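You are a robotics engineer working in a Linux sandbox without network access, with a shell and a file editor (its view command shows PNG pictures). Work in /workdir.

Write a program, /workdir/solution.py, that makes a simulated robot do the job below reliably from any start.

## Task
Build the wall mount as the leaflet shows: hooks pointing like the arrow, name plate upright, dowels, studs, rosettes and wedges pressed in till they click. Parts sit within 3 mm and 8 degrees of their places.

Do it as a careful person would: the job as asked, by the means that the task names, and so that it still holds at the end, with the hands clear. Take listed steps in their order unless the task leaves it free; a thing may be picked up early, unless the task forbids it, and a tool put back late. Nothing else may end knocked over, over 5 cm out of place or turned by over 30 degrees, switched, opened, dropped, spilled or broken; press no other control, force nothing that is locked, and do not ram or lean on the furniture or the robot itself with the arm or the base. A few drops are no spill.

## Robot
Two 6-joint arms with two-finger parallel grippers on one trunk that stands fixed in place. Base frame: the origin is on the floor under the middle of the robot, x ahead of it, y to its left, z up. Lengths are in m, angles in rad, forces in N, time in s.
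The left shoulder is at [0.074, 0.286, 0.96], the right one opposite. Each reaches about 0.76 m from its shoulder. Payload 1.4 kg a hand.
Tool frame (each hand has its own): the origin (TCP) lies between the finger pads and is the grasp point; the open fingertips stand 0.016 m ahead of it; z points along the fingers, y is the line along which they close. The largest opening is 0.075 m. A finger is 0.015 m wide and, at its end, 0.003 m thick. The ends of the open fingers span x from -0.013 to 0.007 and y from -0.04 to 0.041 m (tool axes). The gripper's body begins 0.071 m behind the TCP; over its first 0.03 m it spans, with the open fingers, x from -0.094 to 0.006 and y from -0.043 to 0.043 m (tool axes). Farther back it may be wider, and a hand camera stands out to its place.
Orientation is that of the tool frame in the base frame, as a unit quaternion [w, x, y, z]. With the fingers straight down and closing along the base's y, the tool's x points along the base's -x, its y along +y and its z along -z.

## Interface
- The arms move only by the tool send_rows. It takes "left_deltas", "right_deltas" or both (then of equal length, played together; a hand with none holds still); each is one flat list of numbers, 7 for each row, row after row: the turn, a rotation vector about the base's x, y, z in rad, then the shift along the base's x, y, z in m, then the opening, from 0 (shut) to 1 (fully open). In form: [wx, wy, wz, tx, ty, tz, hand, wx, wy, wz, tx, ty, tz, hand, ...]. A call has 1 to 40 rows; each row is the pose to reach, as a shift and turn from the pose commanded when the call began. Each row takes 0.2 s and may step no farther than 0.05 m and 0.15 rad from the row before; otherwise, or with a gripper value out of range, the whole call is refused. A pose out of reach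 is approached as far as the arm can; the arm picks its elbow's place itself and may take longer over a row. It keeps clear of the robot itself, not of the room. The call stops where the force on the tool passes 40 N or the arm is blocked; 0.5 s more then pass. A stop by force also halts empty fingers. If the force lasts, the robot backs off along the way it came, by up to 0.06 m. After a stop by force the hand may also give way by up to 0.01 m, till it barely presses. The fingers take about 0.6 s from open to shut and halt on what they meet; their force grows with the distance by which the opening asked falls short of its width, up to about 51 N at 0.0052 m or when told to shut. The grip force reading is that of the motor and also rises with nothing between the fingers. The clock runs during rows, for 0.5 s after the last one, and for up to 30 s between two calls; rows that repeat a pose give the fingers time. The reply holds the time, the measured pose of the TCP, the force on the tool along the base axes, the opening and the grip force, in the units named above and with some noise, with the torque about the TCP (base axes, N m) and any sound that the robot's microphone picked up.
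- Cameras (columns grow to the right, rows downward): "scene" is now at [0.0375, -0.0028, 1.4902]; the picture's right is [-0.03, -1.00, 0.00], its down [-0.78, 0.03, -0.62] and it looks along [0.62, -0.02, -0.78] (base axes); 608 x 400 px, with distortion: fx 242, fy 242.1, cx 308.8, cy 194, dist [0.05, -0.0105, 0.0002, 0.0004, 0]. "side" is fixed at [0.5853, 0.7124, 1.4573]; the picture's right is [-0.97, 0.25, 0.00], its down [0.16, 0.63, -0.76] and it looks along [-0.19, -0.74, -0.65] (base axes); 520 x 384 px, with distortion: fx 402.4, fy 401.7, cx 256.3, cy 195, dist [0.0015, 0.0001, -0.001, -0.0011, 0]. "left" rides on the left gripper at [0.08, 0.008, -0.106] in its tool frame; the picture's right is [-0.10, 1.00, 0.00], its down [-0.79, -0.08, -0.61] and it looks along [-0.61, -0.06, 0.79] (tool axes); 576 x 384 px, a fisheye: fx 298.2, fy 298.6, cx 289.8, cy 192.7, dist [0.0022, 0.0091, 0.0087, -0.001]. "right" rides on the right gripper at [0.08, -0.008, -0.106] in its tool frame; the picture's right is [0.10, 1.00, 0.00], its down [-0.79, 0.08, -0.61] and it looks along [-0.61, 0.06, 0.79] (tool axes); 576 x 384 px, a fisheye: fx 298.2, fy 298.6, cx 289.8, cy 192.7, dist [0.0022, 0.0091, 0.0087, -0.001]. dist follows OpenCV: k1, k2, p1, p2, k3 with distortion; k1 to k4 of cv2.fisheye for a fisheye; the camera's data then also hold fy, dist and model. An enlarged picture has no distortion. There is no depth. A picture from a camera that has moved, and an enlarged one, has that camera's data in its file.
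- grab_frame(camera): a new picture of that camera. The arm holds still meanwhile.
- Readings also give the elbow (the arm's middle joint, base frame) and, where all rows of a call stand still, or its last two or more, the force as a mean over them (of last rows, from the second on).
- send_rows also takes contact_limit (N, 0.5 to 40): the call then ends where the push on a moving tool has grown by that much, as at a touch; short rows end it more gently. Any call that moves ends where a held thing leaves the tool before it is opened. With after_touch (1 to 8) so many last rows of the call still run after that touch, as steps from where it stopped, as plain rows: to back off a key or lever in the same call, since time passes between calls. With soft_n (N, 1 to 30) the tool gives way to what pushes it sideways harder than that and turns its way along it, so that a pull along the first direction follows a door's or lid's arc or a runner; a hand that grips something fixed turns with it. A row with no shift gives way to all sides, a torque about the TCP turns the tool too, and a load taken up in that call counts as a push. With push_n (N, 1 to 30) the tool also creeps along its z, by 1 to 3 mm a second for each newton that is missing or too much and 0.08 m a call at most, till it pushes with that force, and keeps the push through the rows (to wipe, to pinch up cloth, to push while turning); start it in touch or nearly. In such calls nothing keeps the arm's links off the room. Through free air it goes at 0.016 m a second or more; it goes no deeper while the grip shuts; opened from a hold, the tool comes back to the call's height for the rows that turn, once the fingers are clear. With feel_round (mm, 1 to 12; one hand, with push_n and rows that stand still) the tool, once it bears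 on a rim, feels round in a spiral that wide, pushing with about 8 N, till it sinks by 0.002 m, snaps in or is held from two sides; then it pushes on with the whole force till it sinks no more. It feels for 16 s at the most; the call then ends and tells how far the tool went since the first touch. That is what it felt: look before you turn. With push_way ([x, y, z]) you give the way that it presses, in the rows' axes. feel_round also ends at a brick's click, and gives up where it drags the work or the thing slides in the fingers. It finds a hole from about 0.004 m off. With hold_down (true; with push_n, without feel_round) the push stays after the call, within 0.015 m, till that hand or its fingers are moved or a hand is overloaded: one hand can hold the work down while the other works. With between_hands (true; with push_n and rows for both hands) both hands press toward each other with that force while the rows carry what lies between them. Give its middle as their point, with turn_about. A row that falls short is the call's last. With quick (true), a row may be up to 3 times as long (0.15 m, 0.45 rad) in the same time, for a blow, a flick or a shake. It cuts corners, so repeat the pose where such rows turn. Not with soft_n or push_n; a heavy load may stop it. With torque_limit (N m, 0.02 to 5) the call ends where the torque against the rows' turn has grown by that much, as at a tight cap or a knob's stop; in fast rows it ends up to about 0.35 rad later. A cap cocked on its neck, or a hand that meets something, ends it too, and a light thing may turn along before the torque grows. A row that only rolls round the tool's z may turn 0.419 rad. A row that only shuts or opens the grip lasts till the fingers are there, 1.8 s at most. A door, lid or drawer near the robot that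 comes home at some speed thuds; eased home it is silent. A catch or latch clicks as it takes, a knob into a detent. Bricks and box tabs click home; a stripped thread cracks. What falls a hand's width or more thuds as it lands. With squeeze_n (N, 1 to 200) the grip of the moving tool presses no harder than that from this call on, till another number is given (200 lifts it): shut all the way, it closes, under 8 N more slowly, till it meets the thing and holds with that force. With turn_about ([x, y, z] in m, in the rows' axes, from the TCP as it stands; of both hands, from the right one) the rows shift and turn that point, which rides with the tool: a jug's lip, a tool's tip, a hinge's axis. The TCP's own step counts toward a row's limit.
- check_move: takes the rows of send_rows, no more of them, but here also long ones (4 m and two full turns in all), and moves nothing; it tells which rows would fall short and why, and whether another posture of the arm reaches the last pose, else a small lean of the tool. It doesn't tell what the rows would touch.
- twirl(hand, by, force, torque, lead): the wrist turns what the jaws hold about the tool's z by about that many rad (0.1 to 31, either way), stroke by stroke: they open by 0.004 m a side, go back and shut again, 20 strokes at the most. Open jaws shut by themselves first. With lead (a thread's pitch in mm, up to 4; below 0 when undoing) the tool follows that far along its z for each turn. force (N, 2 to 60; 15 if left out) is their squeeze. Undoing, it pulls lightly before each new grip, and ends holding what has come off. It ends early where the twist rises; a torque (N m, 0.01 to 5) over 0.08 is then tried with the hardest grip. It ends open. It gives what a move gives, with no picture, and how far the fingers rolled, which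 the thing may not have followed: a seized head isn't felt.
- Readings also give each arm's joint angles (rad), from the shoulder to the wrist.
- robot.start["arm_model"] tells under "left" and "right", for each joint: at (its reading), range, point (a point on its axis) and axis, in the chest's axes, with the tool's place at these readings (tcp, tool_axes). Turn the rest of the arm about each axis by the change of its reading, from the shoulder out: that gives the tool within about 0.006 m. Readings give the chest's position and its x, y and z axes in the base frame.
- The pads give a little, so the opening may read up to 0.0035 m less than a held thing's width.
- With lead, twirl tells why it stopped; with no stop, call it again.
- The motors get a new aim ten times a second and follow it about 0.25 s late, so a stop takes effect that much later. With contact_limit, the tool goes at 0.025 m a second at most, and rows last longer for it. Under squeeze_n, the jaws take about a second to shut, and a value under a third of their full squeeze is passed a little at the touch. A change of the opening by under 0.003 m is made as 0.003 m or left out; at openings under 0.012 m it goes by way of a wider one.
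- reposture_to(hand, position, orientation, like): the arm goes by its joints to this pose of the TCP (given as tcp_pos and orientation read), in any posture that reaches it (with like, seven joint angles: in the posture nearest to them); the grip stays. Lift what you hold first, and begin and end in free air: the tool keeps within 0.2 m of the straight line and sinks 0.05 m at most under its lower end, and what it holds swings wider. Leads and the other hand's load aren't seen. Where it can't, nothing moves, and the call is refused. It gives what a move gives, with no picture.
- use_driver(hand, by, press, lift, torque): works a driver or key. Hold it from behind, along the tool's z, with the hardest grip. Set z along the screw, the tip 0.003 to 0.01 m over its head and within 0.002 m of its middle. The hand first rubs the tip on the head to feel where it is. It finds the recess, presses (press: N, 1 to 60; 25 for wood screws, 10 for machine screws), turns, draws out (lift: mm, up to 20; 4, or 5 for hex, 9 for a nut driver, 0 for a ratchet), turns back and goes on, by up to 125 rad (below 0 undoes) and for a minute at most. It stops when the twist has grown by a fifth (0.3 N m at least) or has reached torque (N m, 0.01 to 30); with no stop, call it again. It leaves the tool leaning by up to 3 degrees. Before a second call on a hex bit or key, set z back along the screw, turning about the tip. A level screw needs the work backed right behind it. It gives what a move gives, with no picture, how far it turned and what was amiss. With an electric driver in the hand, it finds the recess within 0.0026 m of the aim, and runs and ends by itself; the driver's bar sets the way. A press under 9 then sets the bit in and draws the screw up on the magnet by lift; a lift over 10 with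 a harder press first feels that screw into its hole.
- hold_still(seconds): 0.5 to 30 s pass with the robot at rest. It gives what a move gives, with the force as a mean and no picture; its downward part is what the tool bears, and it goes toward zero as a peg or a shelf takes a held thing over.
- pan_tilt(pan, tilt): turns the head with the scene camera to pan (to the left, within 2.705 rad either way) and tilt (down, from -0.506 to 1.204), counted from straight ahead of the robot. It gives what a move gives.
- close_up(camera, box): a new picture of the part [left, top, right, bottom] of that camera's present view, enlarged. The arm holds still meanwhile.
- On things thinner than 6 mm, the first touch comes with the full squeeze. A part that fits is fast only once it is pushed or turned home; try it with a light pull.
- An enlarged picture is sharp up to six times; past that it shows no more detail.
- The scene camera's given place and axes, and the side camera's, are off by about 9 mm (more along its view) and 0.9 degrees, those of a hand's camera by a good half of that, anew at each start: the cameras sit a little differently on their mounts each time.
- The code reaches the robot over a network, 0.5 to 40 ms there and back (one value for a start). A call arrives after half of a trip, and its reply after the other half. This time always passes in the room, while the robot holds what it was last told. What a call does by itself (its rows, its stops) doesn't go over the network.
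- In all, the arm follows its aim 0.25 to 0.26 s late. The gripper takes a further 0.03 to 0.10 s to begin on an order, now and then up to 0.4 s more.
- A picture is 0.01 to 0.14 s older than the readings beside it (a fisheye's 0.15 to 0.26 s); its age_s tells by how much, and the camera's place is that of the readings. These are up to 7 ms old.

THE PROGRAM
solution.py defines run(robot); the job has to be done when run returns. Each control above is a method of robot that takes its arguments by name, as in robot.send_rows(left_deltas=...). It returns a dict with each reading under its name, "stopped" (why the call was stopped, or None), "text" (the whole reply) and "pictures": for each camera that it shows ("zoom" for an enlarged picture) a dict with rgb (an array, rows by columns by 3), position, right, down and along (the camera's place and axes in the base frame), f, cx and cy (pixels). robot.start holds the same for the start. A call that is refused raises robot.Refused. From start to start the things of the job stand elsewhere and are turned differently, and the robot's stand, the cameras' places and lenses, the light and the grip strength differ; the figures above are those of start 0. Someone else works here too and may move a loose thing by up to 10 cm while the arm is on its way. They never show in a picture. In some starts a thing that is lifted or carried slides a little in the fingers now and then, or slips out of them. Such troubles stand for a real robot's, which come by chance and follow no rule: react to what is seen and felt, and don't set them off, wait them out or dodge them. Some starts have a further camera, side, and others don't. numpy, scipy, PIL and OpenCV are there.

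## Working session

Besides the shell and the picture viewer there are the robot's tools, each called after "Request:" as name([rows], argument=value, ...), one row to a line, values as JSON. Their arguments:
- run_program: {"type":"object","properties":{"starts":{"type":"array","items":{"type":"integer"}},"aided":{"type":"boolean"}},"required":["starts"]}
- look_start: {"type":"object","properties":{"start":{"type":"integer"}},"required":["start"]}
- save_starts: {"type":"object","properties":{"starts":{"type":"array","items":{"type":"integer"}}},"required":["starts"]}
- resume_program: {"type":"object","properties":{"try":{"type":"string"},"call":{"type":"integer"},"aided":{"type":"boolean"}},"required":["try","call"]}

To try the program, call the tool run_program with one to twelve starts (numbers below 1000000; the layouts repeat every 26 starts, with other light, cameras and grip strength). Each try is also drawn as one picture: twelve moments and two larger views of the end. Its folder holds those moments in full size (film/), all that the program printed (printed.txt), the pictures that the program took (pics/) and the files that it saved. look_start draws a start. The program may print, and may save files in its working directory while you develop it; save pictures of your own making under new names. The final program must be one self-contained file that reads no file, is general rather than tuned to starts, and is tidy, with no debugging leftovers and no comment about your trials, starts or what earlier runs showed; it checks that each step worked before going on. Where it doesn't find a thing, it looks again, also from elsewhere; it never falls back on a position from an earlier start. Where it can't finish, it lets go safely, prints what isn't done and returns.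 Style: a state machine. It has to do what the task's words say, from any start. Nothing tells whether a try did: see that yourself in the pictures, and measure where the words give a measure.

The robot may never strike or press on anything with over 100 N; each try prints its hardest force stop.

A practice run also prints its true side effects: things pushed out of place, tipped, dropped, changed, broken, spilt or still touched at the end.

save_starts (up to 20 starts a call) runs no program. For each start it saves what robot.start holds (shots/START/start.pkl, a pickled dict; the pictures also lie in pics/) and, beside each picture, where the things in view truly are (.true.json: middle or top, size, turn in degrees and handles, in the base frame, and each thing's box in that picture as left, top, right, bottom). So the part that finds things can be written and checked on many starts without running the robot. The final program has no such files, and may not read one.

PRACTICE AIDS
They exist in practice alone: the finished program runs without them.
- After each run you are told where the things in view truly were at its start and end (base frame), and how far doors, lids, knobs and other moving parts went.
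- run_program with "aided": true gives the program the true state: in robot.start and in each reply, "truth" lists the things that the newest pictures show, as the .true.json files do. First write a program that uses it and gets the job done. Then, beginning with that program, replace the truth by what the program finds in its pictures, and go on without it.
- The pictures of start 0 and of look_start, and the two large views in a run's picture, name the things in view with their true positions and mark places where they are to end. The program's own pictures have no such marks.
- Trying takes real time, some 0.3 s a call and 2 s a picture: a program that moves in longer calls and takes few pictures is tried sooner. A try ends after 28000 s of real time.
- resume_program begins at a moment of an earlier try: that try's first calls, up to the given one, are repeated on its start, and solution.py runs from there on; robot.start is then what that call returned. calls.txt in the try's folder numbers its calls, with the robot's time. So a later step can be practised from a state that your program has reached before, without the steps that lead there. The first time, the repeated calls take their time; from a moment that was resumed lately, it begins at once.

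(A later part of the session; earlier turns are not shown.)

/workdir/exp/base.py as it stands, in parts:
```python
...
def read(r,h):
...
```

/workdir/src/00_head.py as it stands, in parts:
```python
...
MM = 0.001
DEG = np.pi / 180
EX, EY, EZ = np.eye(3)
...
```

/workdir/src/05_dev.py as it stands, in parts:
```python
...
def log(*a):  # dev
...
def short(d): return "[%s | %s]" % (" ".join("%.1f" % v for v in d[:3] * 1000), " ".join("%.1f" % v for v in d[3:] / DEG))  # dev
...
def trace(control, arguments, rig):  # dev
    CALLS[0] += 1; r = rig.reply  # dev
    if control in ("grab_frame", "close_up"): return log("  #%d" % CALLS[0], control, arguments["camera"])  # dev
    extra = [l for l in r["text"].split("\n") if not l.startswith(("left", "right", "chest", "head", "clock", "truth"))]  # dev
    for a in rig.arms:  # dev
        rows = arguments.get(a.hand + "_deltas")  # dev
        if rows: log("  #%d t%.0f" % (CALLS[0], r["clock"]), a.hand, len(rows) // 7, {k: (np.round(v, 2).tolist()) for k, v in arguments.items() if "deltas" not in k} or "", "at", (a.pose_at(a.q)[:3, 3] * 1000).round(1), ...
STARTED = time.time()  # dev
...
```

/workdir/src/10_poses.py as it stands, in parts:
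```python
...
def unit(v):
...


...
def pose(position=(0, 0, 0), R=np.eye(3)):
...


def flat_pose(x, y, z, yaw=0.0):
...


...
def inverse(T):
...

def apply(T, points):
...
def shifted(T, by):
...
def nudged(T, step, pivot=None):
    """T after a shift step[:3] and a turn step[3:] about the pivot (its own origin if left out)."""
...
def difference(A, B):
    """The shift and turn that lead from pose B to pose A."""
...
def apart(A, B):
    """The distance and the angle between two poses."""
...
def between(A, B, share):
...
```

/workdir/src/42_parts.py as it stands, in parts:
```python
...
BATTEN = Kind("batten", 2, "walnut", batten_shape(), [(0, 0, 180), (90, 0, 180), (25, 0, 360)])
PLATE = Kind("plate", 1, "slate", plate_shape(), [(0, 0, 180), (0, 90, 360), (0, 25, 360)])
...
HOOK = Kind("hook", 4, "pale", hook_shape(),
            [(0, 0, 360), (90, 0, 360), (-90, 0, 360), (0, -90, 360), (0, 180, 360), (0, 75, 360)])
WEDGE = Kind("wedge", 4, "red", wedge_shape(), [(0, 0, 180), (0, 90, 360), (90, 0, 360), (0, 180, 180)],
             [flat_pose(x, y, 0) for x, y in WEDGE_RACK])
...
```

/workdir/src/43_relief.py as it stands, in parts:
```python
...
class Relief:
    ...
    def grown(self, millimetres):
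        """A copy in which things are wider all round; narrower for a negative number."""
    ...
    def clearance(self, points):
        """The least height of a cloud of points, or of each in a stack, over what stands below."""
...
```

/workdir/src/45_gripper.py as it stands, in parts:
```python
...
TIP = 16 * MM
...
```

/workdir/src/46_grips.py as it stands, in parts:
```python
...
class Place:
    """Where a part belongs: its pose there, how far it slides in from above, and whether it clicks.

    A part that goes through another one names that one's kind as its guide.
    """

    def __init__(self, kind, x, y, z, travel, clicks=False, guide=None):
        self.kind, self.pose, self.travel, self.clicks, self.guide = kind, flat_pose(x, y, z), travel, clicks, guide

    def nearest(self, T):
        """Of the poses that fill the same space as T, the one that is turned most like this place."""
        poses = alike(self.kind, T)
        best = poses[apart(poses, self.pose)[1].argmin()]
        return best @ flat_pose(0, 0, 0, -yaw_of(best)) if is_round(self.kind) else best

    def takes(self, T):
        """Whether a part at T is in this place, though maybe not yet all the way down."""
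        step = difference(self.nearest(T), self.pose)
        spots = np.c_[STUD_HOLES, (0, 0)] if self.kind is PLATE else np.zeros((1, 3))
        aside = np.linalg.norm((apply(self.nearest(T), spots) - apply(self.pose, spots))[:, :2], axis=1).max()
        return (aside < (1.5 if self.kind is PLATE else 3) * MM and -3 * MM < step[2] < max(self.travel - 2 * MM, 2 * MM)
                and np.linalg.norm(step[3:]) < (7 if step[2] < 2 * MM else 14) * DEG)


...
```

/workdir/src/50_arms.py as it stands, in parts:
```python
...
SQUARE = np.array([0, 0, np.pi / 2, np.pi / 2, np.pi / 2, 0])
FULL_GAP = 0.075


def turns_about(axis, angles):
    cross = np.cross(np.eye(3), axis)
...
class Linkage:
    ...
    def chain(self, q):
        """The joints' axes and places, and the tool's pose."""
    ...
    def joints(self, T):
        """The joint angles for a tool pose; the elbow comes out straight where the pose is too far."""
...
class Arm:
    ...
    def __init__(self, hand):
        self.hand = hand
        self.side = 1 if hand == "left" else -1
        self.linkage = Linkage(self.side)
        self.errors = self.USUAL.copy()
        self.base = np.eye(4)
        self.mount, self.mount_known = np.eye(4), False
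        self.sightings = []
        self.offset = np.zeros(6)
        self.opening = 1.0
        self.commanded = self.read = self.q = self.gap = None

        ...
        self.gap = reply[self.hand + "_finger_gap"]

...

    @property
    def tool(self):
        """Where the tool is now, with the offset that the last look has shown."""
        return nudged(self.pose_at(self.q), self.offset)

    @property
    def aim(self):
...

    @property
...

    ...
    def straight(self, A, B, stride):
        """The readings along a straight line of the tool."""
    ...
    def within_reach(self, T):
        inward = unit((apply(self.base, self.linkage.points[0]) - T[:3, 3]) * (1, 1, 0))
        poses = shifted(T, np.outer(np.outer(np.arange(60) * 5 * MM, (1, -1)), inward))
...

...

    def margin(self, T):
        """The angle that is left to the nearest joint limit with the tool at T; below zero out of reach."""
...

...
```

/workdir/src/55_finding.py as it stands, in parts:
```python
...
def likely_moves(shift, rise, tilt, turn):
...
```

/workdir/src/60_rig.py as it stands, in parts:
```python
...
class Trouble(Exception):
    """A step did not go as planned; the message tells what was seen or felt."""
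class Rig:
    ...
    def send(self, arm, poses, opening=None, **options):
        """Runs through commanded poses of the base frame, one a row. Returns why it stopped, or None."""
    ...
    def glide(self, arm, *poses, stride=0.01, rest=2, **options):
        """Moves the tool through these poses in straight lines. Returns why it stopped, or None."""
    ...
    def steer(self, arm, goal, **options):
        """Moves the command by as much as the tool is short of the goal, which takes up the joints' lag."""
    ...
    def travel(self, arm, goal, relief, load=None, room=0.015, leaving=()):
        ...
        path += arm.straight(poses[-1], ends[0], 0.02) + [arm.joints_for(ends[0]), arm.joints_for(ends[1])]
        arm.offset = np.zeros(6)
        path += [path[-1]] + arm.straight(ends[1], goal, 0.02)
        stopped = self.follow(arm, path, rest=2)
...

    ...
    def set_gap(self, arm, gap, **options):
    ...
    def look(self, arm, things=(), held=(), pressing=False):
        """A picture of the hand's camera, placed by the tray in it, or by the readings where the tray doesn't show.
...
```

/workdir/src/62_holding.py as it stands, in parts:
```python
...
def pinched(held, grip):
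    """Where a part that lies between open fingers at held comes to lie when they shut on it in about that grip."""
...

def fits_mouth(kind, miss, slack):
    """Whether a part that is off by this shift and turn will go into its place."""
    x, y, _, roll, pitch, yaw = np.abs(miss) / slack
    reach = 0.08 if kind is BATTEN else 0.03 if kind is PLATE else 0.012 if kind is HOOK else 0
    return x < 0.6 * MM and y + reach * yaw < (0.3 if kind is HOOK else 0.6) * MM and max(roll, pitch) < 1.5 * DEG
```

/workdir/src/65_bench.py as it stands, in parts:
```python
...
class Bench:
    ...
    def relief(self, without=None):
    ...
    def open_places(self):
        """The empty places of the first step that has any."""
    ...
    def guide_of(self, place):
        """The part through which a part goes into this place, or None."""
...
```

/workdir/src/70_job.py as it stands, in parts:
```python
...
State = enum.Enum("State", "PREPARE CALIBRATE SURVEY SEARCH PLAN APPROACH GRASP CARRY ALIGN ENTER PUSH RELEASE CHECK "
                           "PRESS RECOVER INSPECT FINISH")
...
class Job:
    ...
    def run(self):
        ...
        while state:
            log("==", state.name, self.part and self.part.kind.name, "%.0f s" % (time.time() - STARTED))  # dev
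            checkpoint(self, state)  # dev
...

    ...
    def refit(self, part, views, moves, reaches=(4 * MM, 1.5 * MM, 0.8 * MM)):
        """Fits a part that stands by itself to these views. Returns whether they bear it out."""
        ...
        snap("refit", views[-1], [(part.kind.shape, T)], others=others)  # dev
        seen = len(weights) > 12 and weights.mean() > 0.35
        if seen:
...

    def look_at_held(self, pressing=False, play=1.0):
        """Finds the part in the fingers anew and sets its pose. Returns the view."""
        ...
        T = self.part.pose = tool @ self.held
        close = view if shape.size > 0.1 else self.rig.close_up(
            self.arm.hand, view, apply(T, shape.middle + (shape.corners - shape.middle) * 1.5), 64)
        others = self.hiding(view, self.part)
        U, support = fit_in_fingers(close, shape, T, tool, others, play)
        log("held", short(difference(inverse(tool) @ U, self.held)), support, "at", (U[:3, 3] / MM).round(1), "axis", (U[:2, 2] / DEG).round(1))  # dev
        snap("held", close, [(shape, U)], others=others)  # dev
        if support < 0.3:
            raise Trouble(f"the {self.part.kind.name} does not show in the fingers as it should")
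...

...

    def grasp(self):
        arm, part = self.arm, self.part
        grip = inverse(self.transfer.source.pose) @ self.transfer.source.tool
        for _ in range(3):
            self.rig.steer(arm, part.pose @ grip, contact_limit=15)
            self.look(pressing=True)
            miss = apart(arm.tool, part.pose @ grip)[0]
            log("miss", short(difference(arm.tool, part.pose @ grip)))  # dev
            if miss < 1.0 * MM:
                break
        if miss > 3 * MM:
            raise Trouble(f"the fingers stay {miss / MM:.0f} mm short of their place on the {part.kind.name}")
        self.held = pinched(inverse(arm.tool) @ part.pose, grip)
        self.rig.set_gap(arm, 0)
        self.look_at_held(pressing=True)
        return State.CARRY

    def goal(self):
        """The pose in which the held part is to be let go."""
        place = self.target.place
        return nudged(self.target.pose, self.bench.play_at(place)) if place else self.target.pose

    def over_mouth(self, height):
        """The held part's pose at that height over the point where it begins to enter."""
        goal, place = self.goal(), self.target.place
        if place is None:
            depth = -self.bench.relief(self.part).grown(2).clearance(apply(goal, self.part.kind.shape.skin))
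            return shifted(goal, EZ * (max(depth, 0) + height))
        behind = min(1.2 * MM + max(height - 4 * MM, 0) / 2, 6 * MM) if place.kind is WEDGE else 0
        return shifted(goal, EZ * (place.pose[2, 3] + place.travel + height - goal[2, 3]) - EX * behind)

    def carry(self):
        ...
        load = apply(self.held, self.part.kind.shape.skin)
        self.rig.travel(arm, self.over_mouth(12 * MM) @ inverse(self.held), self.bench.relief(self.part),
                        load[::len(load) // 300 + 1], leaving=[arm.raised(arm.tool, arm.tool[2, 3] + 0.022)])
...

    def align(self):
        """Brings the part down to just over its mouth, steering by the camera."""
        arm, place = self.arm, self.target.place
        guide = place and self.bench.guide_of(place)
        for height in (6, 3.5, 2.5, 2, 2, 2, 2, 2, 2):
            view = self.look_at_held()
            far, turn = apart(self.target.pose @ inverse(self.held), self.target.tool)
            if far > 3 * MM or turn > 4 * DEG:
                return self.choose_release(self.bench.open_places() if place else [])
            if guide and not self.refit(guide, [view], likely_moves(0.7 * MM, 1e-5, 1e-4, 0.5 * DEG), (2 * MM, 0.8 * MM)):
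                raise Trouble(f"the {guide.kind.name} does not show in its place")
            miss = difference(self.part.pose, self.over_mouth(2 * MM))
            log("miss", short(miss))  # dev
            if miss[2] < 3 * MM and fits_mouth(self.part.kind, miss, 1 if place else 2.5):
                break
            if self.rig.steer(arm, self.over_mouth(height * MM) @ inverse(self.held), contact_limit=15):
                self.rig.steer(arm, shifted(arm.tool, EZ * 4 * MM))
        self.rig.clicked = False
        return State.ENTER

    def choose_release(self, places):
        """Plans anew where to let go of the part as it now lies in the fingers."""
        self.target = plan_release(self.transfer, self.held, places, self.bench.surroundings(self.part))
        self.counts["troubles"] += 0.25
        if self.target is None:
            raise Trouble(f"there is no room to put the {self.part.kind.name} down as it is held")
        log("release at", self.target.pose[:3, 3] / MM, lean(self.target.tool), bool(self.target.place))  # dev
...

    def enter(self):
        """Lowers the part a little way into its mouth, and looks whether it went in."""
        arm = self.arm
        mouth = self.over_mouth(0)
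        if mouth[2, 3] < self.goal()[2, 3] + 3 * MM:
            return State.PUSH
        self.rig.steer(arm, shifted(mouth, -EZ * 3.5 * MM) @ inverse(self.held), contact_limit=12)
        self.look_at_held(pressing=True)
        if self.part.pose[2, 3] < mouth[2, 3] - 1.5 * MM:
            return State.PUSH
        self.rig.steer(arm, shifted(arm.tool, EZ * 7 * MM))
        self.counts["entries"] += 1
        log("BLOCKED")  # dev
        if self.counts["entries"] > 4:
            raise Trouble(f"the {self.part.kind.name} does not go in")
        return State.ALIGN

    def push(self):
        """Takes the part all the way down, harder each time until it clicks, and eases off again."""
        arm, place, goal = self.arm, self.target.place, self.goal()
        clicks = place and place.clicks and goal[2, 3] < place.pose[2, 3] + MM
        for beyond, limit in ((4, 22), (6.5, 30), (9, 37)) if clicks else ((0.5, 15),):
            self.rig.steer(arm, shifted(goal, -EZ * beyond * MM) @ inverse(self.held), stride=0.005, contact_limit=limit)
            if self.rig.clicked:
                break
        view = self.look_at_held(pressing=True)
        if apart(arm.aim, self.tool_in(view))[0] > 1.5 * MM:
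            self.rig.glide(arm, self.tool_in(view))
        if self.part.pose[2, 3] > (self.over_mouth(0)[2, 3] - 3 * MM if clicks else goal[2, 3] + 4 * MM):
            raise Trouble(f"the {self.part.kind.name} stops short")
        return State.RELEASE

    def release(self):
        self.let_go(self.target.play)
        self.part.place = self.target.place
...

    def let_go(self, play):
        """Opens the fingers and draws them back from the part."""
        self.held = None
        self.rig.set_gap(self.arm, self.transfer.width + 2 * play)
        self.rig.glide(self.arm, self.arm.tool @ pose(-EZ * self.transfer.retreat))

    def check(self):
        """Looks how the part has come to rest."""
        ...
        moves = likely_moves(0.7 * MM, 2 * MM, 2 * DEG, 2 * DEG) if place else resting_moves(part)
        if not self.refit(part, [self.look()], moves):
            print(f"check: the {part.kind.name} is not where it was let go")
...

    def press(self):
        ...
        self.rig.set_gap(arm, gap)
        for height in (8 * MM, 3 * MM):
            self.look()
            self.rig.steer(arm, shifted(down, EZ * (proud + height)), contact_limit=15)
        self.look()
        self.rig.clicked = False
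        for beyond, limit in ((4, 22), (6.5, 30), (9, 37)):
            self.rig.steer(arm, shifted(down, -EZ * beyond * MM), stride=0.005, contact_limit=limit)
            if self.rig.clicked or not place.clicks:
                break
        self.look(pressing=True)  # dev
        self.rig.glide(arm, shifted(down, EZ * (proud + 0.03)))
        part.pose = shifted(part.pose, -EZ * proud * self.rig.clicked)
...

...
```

View /workdir/v/a.png

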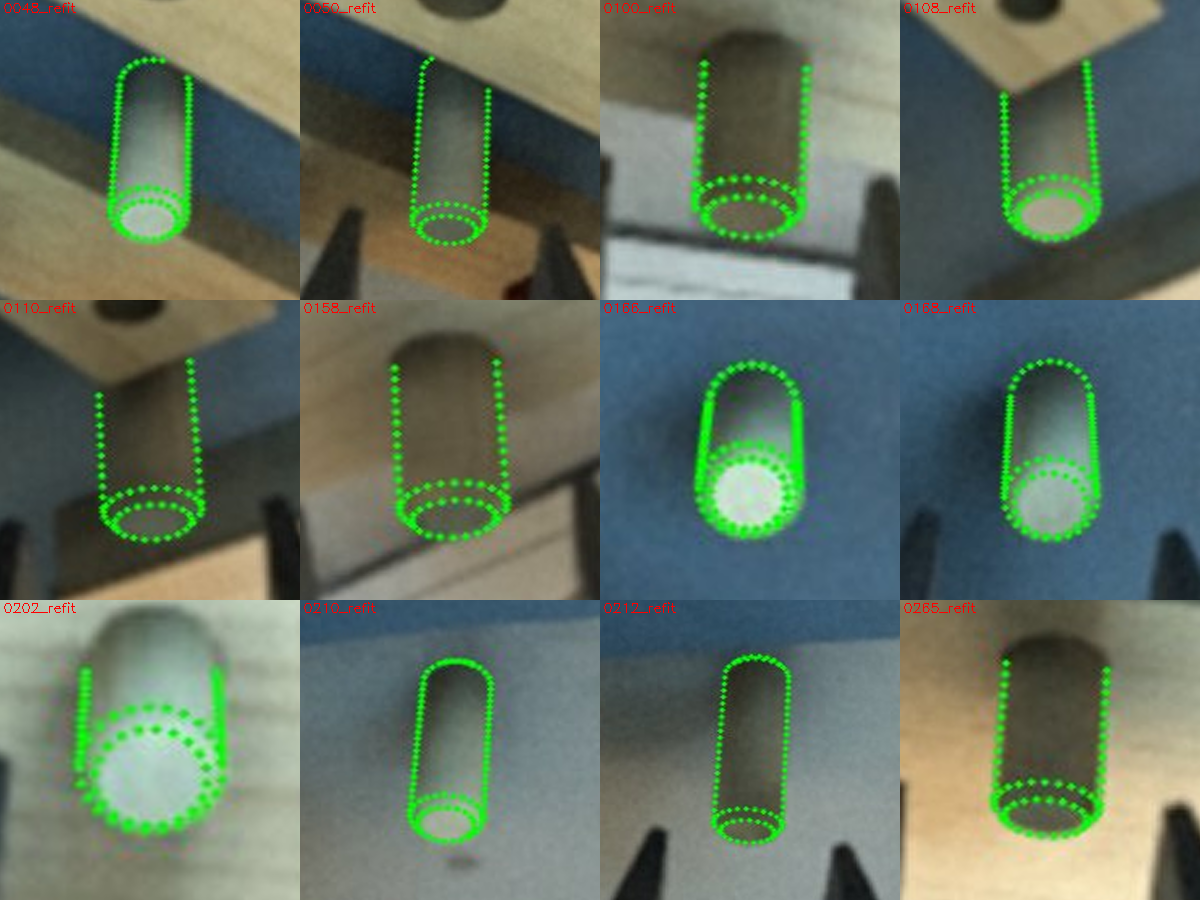

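```bash
cd /workdir && cat > ed.py <<'F'
import re
def sub(f,a,b,n=1):
    f='/workdir/src/'+f if '/' not in f else '/workdir/'+f
    t=open(f).read(); assert t.count(a)>=1,(f,a); open(f,'w').write(t.replace(a,b) if n==0 else t.replace(a,b,n))
def fn(f,name,new):
    """Replaces the def (or class) of that name."""
    f='/workdir/src/'+f;L=open(f).read().split('\n')
    i=[k for k,l in enumerate(L) if re.match(r'\s*(def|class) %s\b'%name,l)];assert len(i)==1,(f,name,i);i=i[0]
    ind=len(L[i])-len(L[i].lstrip());j=i+1
    while j<len(L) and (not L[j].strip() or len(L[j])-len(L[j].lstrip())>ind): j+=1
    while not L[j-1].strip(): j-=1
    new=new.strip('\n').split('\n') if new.strip() else []
    if not new:
        while j<len(L) and not L[j].strip(): j+=1
    open(f,'w').write('\n'.join(L[:i]+new+L[j:]))
F
python3 - <<'F'
import sys;sys.path.insert(0,'/workdir')
from ed import *
sub('50_arms.py','''FULL_GAP = 0.075
''','''FULL_GAP = 0.075
MOTOR_GIVE = 1 / 420
USUAL_LAG = np.array([0, 0, -1.5 * MM, 0, 0, 0])
''')
sub('50_arms.py','''        self.offset = np.zeros(6)
''','''        self.offset, self.lag = np.zeros(6), USUAL_LAG
''')
sub('50_arms.py','''    def margin(self, T):''','''    def bearing(self, q, force):
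        """The command with which the tool stays where the readings q put it, while it presses down with that force."""
        axes, points, tool = self.linkage.chain(q)
        torques = -force * np.cross(axes, apply(tool, EZ * TIP) - points)[:, 2]
        return q + torques * (MOTOR_GIVE + self.USUAL[6:12])

    def margin(self, T):''')
fn('60_rig.py','follow','''
    def follow(self, arm, path, stride=0.04, rest=0, wait=0, **options):
        """Runs through a list of joint readings, in rows of about that length, with still rows before and after."""
        poses, last = [arm.commanded] * wait, arm.linkage.joints(arm.commanded)
        for q in path:
            fine = arm.linkage.chain(np.linspace(last, q, 9))[2]
            far, turn = apart(fine[1:], fine[:-1])
            count = int(np.ceil(8 * max(far.max() / stride, turn.max() / min(stride * 5, 0.14), 1e-3)))
            poses += list(arm.linkage.chain(np.linspace(last, q, count + 1)[1:])[2])
            last = q
        return self.send(arm, poses + poses[-1:] * rest, **options)
''')
fn('60_rig.py','steer','''
    def creep(self, arm, goal, back=None, **options):
        """Eases the tool in to a goal, after backing off from it by that shift. The joints then lag much alike each time."""
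        goal = nudged(goal, arm.lag)
        starts = [arm.aim] if back is None else [shifted(goal, back)] * 2
        far = apart(starts[0], goal)[0]
        steps = [between(goal, starts[0], left / far) for left in np.array([8, 5.5, 3.5, 2, 1, 0.4]) * MM if left < far]
        return self.glide(arm, *starts[1:], *starts[1:], *steps, goal, **options)

    def bear(self, arm, goal, force):
        """Takes the tool to a goal, presses straight down there with that force, and eases off again."""
        path = arm.straight(arm.aim, nudged(goal, arm.lag), 3 * MM)
        shares = (0.2, 0.4, 0.6, 0.75, 0.9, 1, 1, 1, 0.6, 0.2) if force > 8 else (0.5, 1, 1)
        path += [arm.bearing(path[-1], force * share) for share in shares] + arm.straight(goal, goal, 1)
        if self.follow(arm, path, rest=2):
            self.glide(arm, goal)
''')
sub('60_rig.py','''        arm.offset = np.zeros(6)
        path += [path[-1]]''','''        arm.offset, arm.lag = np.zeros(6), USUAL_LAG
        path += [path[-1]]''')
sub('46_grips.py','''    A part that goes through another one names that one's kind as its guide.
    """

    def __init__(self, kind, x, y, z, travel, clicks=False, guide=None):
        self.kind, self.pose, self.travel, self.clicks, self.guide = kind, flat_pose(x, y, z), travel, clicks, guide
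''','''    A part that goes through another one names that one's kind as its guide.
    """

    def __init__(self, kind, x, y, z, travel, clicks=False, guide=None):
        self.kind, self.pose, self.travel, self.clicks, self.guide = kind, flat_pose(x, y, z), travel, clicks, guide

    def mouth(self, height):
        """The pose at that height over the one in which the part begins to enter; in a slot, that is farther back."""
        behind = 1.5 * MM + (self.kind is WEDGE) * max(height - 3 * MM, 0) / 2 if self.guide is BATTEN else 0
        return shifted(self.pose, (-behind, 0, self.travel + height))
''')
fn('62_holding.py','fits_mouth','''
def fits_mouth(kind, miss, slack):
    """Whether a part that is off by this shift and turn will go into its place."""
    x, y, _, roll, pitch, yaw = np.abs(miss) / slack
    along, across, length = {HOOK: (1.5, 0.4, 12), BATTEN: (0.9, 1.0, 79), PLATE: (0.7, 0.7, 31),
                             WEDGE: (0.7, 1.0, 0)}.get(kind, (0.7, 0.7, 0))
    return x < along * MM and y + length * MM * yaw < across * MM and max(roll, pitch) < 1.5 * DEG
''')
sub('70_job.py','weights.mean() > 0.35','weights.mean() > 0.25')
sub('70_job.py','def look_at_held(self, pressing=False, play=1.0):','def look_at_held(self, pressing=False, closely=False):')
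sub('70_job.py','close = view if shape.size > 0.1 else','close = view if shape.size > 0.1 or not closely else')
sub('70_job.py','others, play)','others, 1.0 if closely else 0.3)')
sub('70_job.py','if support < 0.3:','if support < 0.25:')
fn('70_job.py','grasp','''
    def grasp(self):
        arm, part = self.arm, self.part
        grip = inverse(self.transfer.source.pose) @ self.transfer.source.tool
        goal = part.pose @ grip
        for attempt in range(3):
            if self.rig.creep(arm, goal, -goal[:3, 2] * 7 * MM if attempt else None, contact_limit=15):
                raise Trouble(f"the fingers met something beside the {part.kind.name}")
            self.look()
            miss = apart(arm.tool, goal)[0]
            log("miss", short(difference(arm.tool, goal)))  # dev
            if miss < 1.4 * MM:
                break
            arm.lag = np.clip(difference(arm.aim, arm.tool), -3 * MM, 3 * MM)
        if miss > 3 * MM:
            raise Trouble(f"the fingers stay {miss / MM:.0f} mm short of their place on the {part.kind.name}")
        self.held = pinched(inverse(arm.tool) @ part.pose, grip)
        self.rig.set_gap(arm, 0)
        self.look_at_held(pressing=True, closely=True)
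        return State.CARRY
''')
fn('70_job.py','over_mouth','''
    def over_mouth(self, height):
        """The held part's pose at that height over the one in which it begins to enter."""
        goal, place = self.goal(), self.target.place
        if place:
            return shifted(goal, place.mouth(height)[:3, 3] - self.target.pose[:3, 3])
        depth = -self.bench.relief(self.part).grown(2).clearance(apply(goal, self.part.kind.shape.skin))
        return shifted(goal, EZ * (max(depth, 0) + height))
''')
sub('70_job.py','self.over_mouth(12 * MM) @','self.over_mouth(14 * MM) @')
fn('70_job.py','align','''
    def align(self):
        """Brings the part down to just over its mouth, steering by the camera."""
        arm, place = self.arm, self.target.place
        guide = place and self.bench.guide_of(place)
        sideways = np.cross(EZ, unit(arm.tool[:3, 3] - arm.shoulder))
        back = EZ * 8 * MM + sideways * np.copysign(3 * MM, -sideways[0])
        for attempt in range(7):
            view = self.look_at_held(closely=attempt == 0)
            far, turn = apart(self.target.pose @ inverse(self.held), self.target.tool)
            if far > 3.5 * MM or turn > 4 * DEG:
                return self.choose_release(self.bench.open_places() if place else [])
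            if guide and not self.refit(guide, [view], likely_moves(0.5 * MM, 1e-5, 1e-4, 0.4 * DEG), (2 * MM, 0.8 * MM)):
                raise Trouble(f"the {guide.kind.name} does not show in its place")
            goal = self.over_mouth(2.5 * MM)
            miss = difference(self.part.pose, goal)
            log("miss", short(miss))  # dev
            if attempt == 6 or attempt and fits_mouth(self.part.kind, miss, (0.85 + 0.15 * attempt) * (1 if place else 2)):
                break
            if attempt:
                arm.lag = arm.lag + 0.8 * (difference(arm.aim, arm.tool) - arm.lag)
            self.rig.creep(arm, goal @ inverse(self.held), back, contact_limit=15)
        arm.lag = difference(arm.aim, arm.tool)
        self.rig.clicked = False
        return State.ENTER
''')
fn('70_job.py','enter','''
    def enter(self):
        """Lowers the part a little way into its mouth, and looks whether it went in."""
        arm, mouth = self.arm, self.over_mouth(0)
        depth = min(mouth[2, 3] - self.goal()[2, 3], 6 * MM)
        if depth < 3 * MM:
            return State.PUSH
        drops = np.linspace(0, self.part.pose[2, 3] - mouth[2, 3] + depth, 8)[1:]
        steps = [shifted(arm.aim, -EZ * drop) for drop in drops]
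        if self.counts["entries"]:
            steps += [shifted(steps[-1], 3 * MM * np.array([np.sin(a) * 0.7, np.cos(a), 0])) for a in np.arange(9) * np.pi / 4]
            steps.append(steps[len(drops) - 1])
        self.rig.glide(arm, *steps, contact_limit=14)
        self.look_at_held(pressing=True)
        if self.part.pose[2, 3] < mouth[2, 3] - 1.5 * MM:
            return State.PUSH
        self.rig.glide(arm, self.over_mouth(10 * MM) @ inverse(self.held))
        self.counts["entries"] += 1
        log("BLOCKED")  # dev
        if self.counts["entries"] > 4:
            raise Trouble(f"the {self.part.kind.name} does not go in")
        return State.ALIGN
''')
fn('70_job.py','push','''
    def push(self):
        """Takes the part all the way down, harder each time until it clicks."""
        place, goal = self.target.place, self.goal()
        clicks = place and place.clicks and goal[2, 3] < place.pose[2, 3] + MM
        self.press_down(goal @ inverse(self.held), clicks)
        self.look_at_held(pressing=True)
        if self.part.pose[2, 3] > (self.over_mouth(0)[2, 3] - 3 * MM if clicks else goal[2, 3] + 4 * MM):
            raise Trouble(f"the {self.part.kind.name} stops short")
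        return State.RELEASE

    def press_down(self, tool, clicks):
        for force in (17, 25, 33) if clicks else (2,):
            self.rig.bear(self.arm, tool, force)
            if self.rig.clicked:
                break
''')
fn('70_job.py','let_go','''
    def let_go(self, play):
        """Opens the fingers and draws them back from the part."""
        self.held = None
        self.rig.glide(self.arm, self.arm.tool @ pose(-EZ * self.transfer.retreat), wait=2,
                       opening=min((self.transfer.width + 2 * play) / FULL_GAP, 1.0))
''')
sub('70_job.py','if not self.refit(part, [self.look()], moves):','if not self.refit(part, [self.look()], moves) and not (place and self.rig.clicked):')
sub('70_job.py','''        for height in (8 * MM, 3 * MM):
            self.look()
            self.rig.steer(arm, shifted(down, EZ * (proud + height)), contact_limit=15)
        self.look()
        self.rig.clicked = False
        for beyond, limit in ((4, 22), (6.5, 30), (9, 37)):
            self.rig.steer(arm, shifted(down, -EZ * beyond * MM), stride=0.005, contact_limit=limit)
            if self.rig.clicked or not place.clicks:
                break
        self.look(pressing=True)  # dev
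''','''        goal = shifted(down, EZ * (proud + 3 * MM))
        self.look()
        for _ in range(3):
            self.rig.creep(arm, goal, EZ * 8 * MM, contact_limit=15)
            self.look()
            arm.lag = difference(arm.aim, arm.tool)
            log("miss", short(difference(arm.tool, goal)))  # dev
            if np.linalg.norm((arm.tool - goal)[:2, 3]) < 0.8 * MM:
                break
        self.rig.clicked = False
        self.press_down(down, True)
        self.look(pressing=True)  # dev
''')
sub('50_arms.py','''    @property
    def parked(self):''','''    @property
    def shoulder(self):
        return apply(self.base, self.linkage.points[0])

    @property
    def parked(self):''')
sub('50_arms.py','unit((apply(self.base, self.linkage.points[0]) - T[:3, 3])','unit((self.shoulder - T[:3, 3])')
sub('05_dev.py','''*[e[:420] for e in extra])''','''*[e[:150] for e in extra[:2]])''')
sub('70_job.py','''"%.0f s" % (time.time() - STARTED))''','''"%.0f s, cpu %.0f, %d MB" % (time.time() - STARTED, time.process_time(), __import__("resource").getrusage(0).ru_maxrss / 1000))''')
F
cat > lg <<'F'
#!/bin/bash
# lg RUN [awk range]: the log without the call lines
d=$(ls -d /workdir/runs/${1}* | tail -1); grep -v -E "^  #[0-9]+ (grab_frame|close_up)|^     lag|^look|^    [a-z]+ \[" $d/log.txt | { if [ -z "$A" ]; then grep -v -E "^  #[0-9]+ t.*gap [0-9./-]+$"; else cat; fi; } | awk "${2:-1}" | cut -c1-${W:-200}
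F
python3 build.py
```

```text
(no output)
```

Request:
run_program(starts=[19,11,15])

```text
start 19: the program ran to its end; ended at 1464 s after 1015 calls; force stops 1, the hardest at 40 N; side effects: none; picture: runs/012_start19/film.png
truly, at the start (base frame, m): walnut batten middle [0.518, 0.243, 0.758], turned -90.0 degrees; pine hook middle [0.417, 0.416, 0.786], turned -94.0 degrees; pine hook middle [0.383, 0.204, 0.786], turned 19.0 degrees; walnut batten middle [0.518, -0.247, 0.758], turned -90.0 degrees; pine hook middle [0.606, 0.382, 0.786], turned -145.0 degrees; pine hook middle [0.39, 0.263, 0.786], turned 69.0 degrees; name plate middle [0.342, -0.014, 0.755], turned -96.0 degrees; maple dowel middle [0.402, -0.105, 0.768], turned 152.0 degrees; maple dowel middle [0.483, -0.344, 0.768], turned 104.0 degrees; maple dowel middle [0.385, -0.21, 0.768], turned 70.0 degrees; maple dowel middle [0.68, -0.302, 0.757], turned 133.0 degrees; red wedge middle [0.393, -0.38, 0.769], turned -90.0 degrees; red wedge middle [0.463, -0.38, 0.769], turned -90.0 degrees; red wedge middle [0.533, -0.38, 0.769], turned -90.0 degrees; red wedge middle [0.603, -0.38, 0.769], turned -90.0 degrees; brass stud middle [0.42, 0.129, 0.766], turned -100.0 degrees
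truly, at the end (base frame, m): walnut batten middle [0.538, 0.073, 0.777], turned -90.0 degrees; pine hook middle [0.417, 0.416, 0.786], turned -94.0 degrees; pine hook middle [0.384, 0.203, 0.786], turned 19.0 degrees; walnut batten middle [0.539, -0.078, 0.777], turned -90.0 degrees; pine hook middle [0.606, 0.382, 0.786], turned -145.0 degrees; pine hook middle [0.39, 0.263, 0.786], turned 69.0 degrees; name plate middle [0.538, -0.002, 0.774], turned 91.0 degrees; maple dowel middle [0.618, 0.073, 0.774], turned 154.0 degrees; maple dowel middle [0.618, -0.077, 0.774], turned 180.0 degrees; maple dowel middle [0.46, -0.077, 0.774], turned 71.0 degrees; maple dowel middle [0.46, 0.073, 0.774], turned 149.0 degrees; red wedge middle [0.393, -0.38, 0.769], turned -90.0 degrees; red wedge middle [0.463, -0.38, 0.769], turned -90.0 degrees; red wedge middle [0.533, -0.38, 0.769], turned -90.0 degrees; red wedge middle [0.603, -0.38, 0.769], turned -90.0 degrees; brass stud middle [0.539, -0.033, 0.775], turned -33.0 degrees
check: the stud is off its place
align: the plate does not show in its place
enter: the stud does not go in
enter: the stud does not go in
enter: the stud does not go in
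push: the stud stops short
push: the stud stops short
approach: the stud is not where it was seen
push: the stud stops short
push: the stud stops short
push: the stud stops short
enter: the stud does not go in
enter: the stud does not go in
enter: the stud does not go in
search: no loose stud is to be seen
search: no loose stud is to be seen
Not done: 1 x stud, 2 x rosette, 4 x hook, 4 x wedge

start 11: the program ran to its end; ended at 976 s after 591 calls; force stops 0; side effects: none; picture: runs/012_start11/film.png
truly, at the start (base frame, m): walnut batten middle [0.518, 0.193, 0.758], turned -90.0 degrees; pine hook middle [0.415, 0.14, 0.786], turned -178.0 degrees; pine hook middle [0.509, 0.286, 0.786], turned 5.0 degrees; walnut batten middle [0.518, -0.297, 0.758], turned -90.0 degrees; pine hook middle [0.603, 0.328, 0.786], turned -70.0 degrees; pine hook middle [0.377, 0.243, 0.786], turned -22.0 degrees; name plate middle [0.36, -0.104, 0.755], turned -154.0 degrees; maple dowel middle [0.34, -0.387, 0.768], turned -166.0 degrees; maple dowel middle [0.378, -0.283, 0.768], turned -44.0 degrees; maple dowel middle [0.634, -0.413, 0.768], turned -27.0 degrees; maple dowel middle [0.642, -0.329, 0.768], turned 5.0 degrees; red wedge middle [0.393, -0.43, 0.769], turned -90.0 degrees; red wedge middle [0.463, -0.43, 0.769], turned -90.0 degrees; red wedge middle [0.533, -0.43, 0.769], turned -90.0 degrees; red wedge middle [0.603, -0.43, 0.769], turned -90.0 degrees; brass stud middle [0.388, 0.183, 0.766], turned 153.0 degrees
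truly, at the end (base frame, m): walnut batten middle [0.513, 0.194, 0.758], turned -90.0 degrees; pine hook middle [0.41, 0.14, 0.786], turned -178.0 degrees; pine hook middle [0.503, 0.286, 0.786], turned 5.0 degrees; walnut batten middle [0.515, -0.296, 0.758], turned -90.0 degrees; pine hook middle [0.596, 0.329, 0.786], turned -70.0 degrees; pine hook middle [0.371, 0.243, 0.786], turned -22.0 degrees; name plate middle [0.356, -0.104, 0.755], turned -154.0 degrees; maple dowel middle [0.673, -0.008, 0.746], turned 10.0 degrees; maple dowel middle [0.61, 0.025, 0.774], turned 12.0 degrees; maple dowel middle [0.613, -0.125, 0.774], turned 5.0 degrees; maple dowel middle [0.608, 0.039, 0.787], turned 27.0 degrees; red wedge middle [0.391, -0.43, 0.769], turned -90.0 degrees; red wedge middle [0.461, -0.43, 0.769], turned -90.0 degrees; red wedge middle [0.531, -0.429, 0.769], turned -89.0 degrees; red wedge middle [0.601, -0.429, 0.769], turned -89.0 degrees; brass stud middle [0.382, 0.183, 0.766], turned 153.0 degrees
check: the dowel is off its place
approach: the dowel is not where it was seen
align: there is no room to put the dowel down as it is held
recover: there is no room to put the dowel down as it is held
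recover: there is no room to put the dowel down as it is held
approach: the dowel is not where it was seen
carry: the right hand did not get through: it fell short
carry: the right hand did not get through: it fell short
carry: the left hand did not get through: it fell short
approach: the dowel is not where it was seen
approach: the dowel is not where it was seen
approach: the dowel is not where it was seen
approach: the dowel is not where it was seen
approach: the dowel is not where it was seen
approach: the dowel is not where it was seen
approach: the dowel is not where it was seen
approach: the dowel is not where it was seen
approach: the dowel is not where it was seen
approach: the dowel is not where it was seen
approach: the dowel is not where it was seen
approach: the dowel is not where it was seen
approach: the dowel is not where it was seen
approach: the dowel is not where it was seen
approach: the dowel is not where it was seen
approach: the dowel is not where it was seen
approach: the dowel is not where it was seen
approach: the dowel is not where it was seen
approach: the dowel is not where it was seen
approach: the dowel is not where it was seen
approach: the dowel is not where it was seen
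approach: the dowel is not where it was seen
approach: the dowel is not where it was seen
approach: the dowel is not where it was seen
approach: the dowel is not where it was seen
approach: the dowel is not where it was seen
approach: the dowel is not where it was seen
approach: the dowel is not where it was seen
Not done: 3 x dowel, 2 x batten, 1 x plate, 2 x stud, 2 x rosette, 4 x hook, 4 x wedge

start 15: the program ran to its end; ended at 671 s after 428 calls; force stops 3, the hardest at 42 N; side effects: none; picture: runs/012_start15/film.png
truly, at the start (base frame, m): walnut batten middle [0.468, 0.243, 0.758], turned -90.0 degrees; pine hook middle [0.606, 0.344, 0.786], turned -162.0 degrees; pine hook middle [0.394, 0.409, 0.786], turned 92.0 degrees; walnut batten middle [0.468, -0.247, 0.758], turned -90.0 degrees; pine hook middle [0.336, 0.213, 0.786], turned -118.0 degrees; pine hook middle [0.438, 0.339, 0.786], turned 16.0 degrees; name plate middle [0.332, 0.045, 0.755], turned -174.0 degrees; maple dowel middle [0.279, -0.233, 0.757], turned -40.0 degrees; maple dowel middle [0.337, -0.123, 0.768], turned 108.0 degrees; maple dowel middle [0.301, -0.408, 0.768], turned 38.0 degrees; maple dowel middle [0.595, -0.258, 0.768], turned 132.0 degrees; red wedge middle [0.343, -0.38, 0.769], turned -90.0 degrees; red wedge middle [0.413, -0.38, 0.769], turned -90.0 degrees; red wedge middle [0.483, -0.38, 0.769], turned -90.0 degrees; red wedge middle [0.553, -0.38, 0.769], turned -90.0 degrees; brass stud middle [0.299, 0.167, 0.766], turned -133.0 degrees
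truly, at the end (base frame, m): walnut batten middle [0.488, 0.073, 0.777], turned -90.0 degrees; pine hook middle [0.606, 0.344, 0.786], turned -162.0 degrees; pine hook middle [0.394, 0.408, 0.786], turned 92.0 degrees; walnut batten middle [0.488, -0.078, 0.777], turned -90.0 degrees; pine hook middle [0.336, 0.213, 0.786], turned -118.0 degrees; pine hook middle [0.438, 0.338, 0.786], turned 16.0 degrees; name plate middle [0.489, -0.004, 0.774], turned -89.0 degrees; maple dowel middle [0.409, -0.078, 0.774], turned -39.0 degrees; maple dowel middle [0.567, 0.072, 0.774], turned -160.0 degrees; maple dowel middle [0.567, -0.078, 0.774], turned 143.0 degrees; maple dowel middle [0.409, 0.072, 0.774], turned 132.0 degrees; red wedge middle [0.343, -0.38, 0.769], turned -90.0 degrees; red wedge middle [0.413, -0.38, 0.769], turned -90.0 degrees; red wedge middle [0.483, -0.38, 0.769], turned -90.0 degrees; red wedge middle [0.553, -0.38, 0.769], turned -90.0 degrees; brass stud middle [0.488, 0.028, 0.776], turned 146.0 degrees
check: the stud is off its place
check: the stud is off its place
approach: the stud is not where it was seen
check: the stud is not where it was let go
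search: no loose stud is to be seen
search: no loose stud is to be seen
Not done: 2 x stud, 2 x rosette, 4 x hook, 4 x wedge
```

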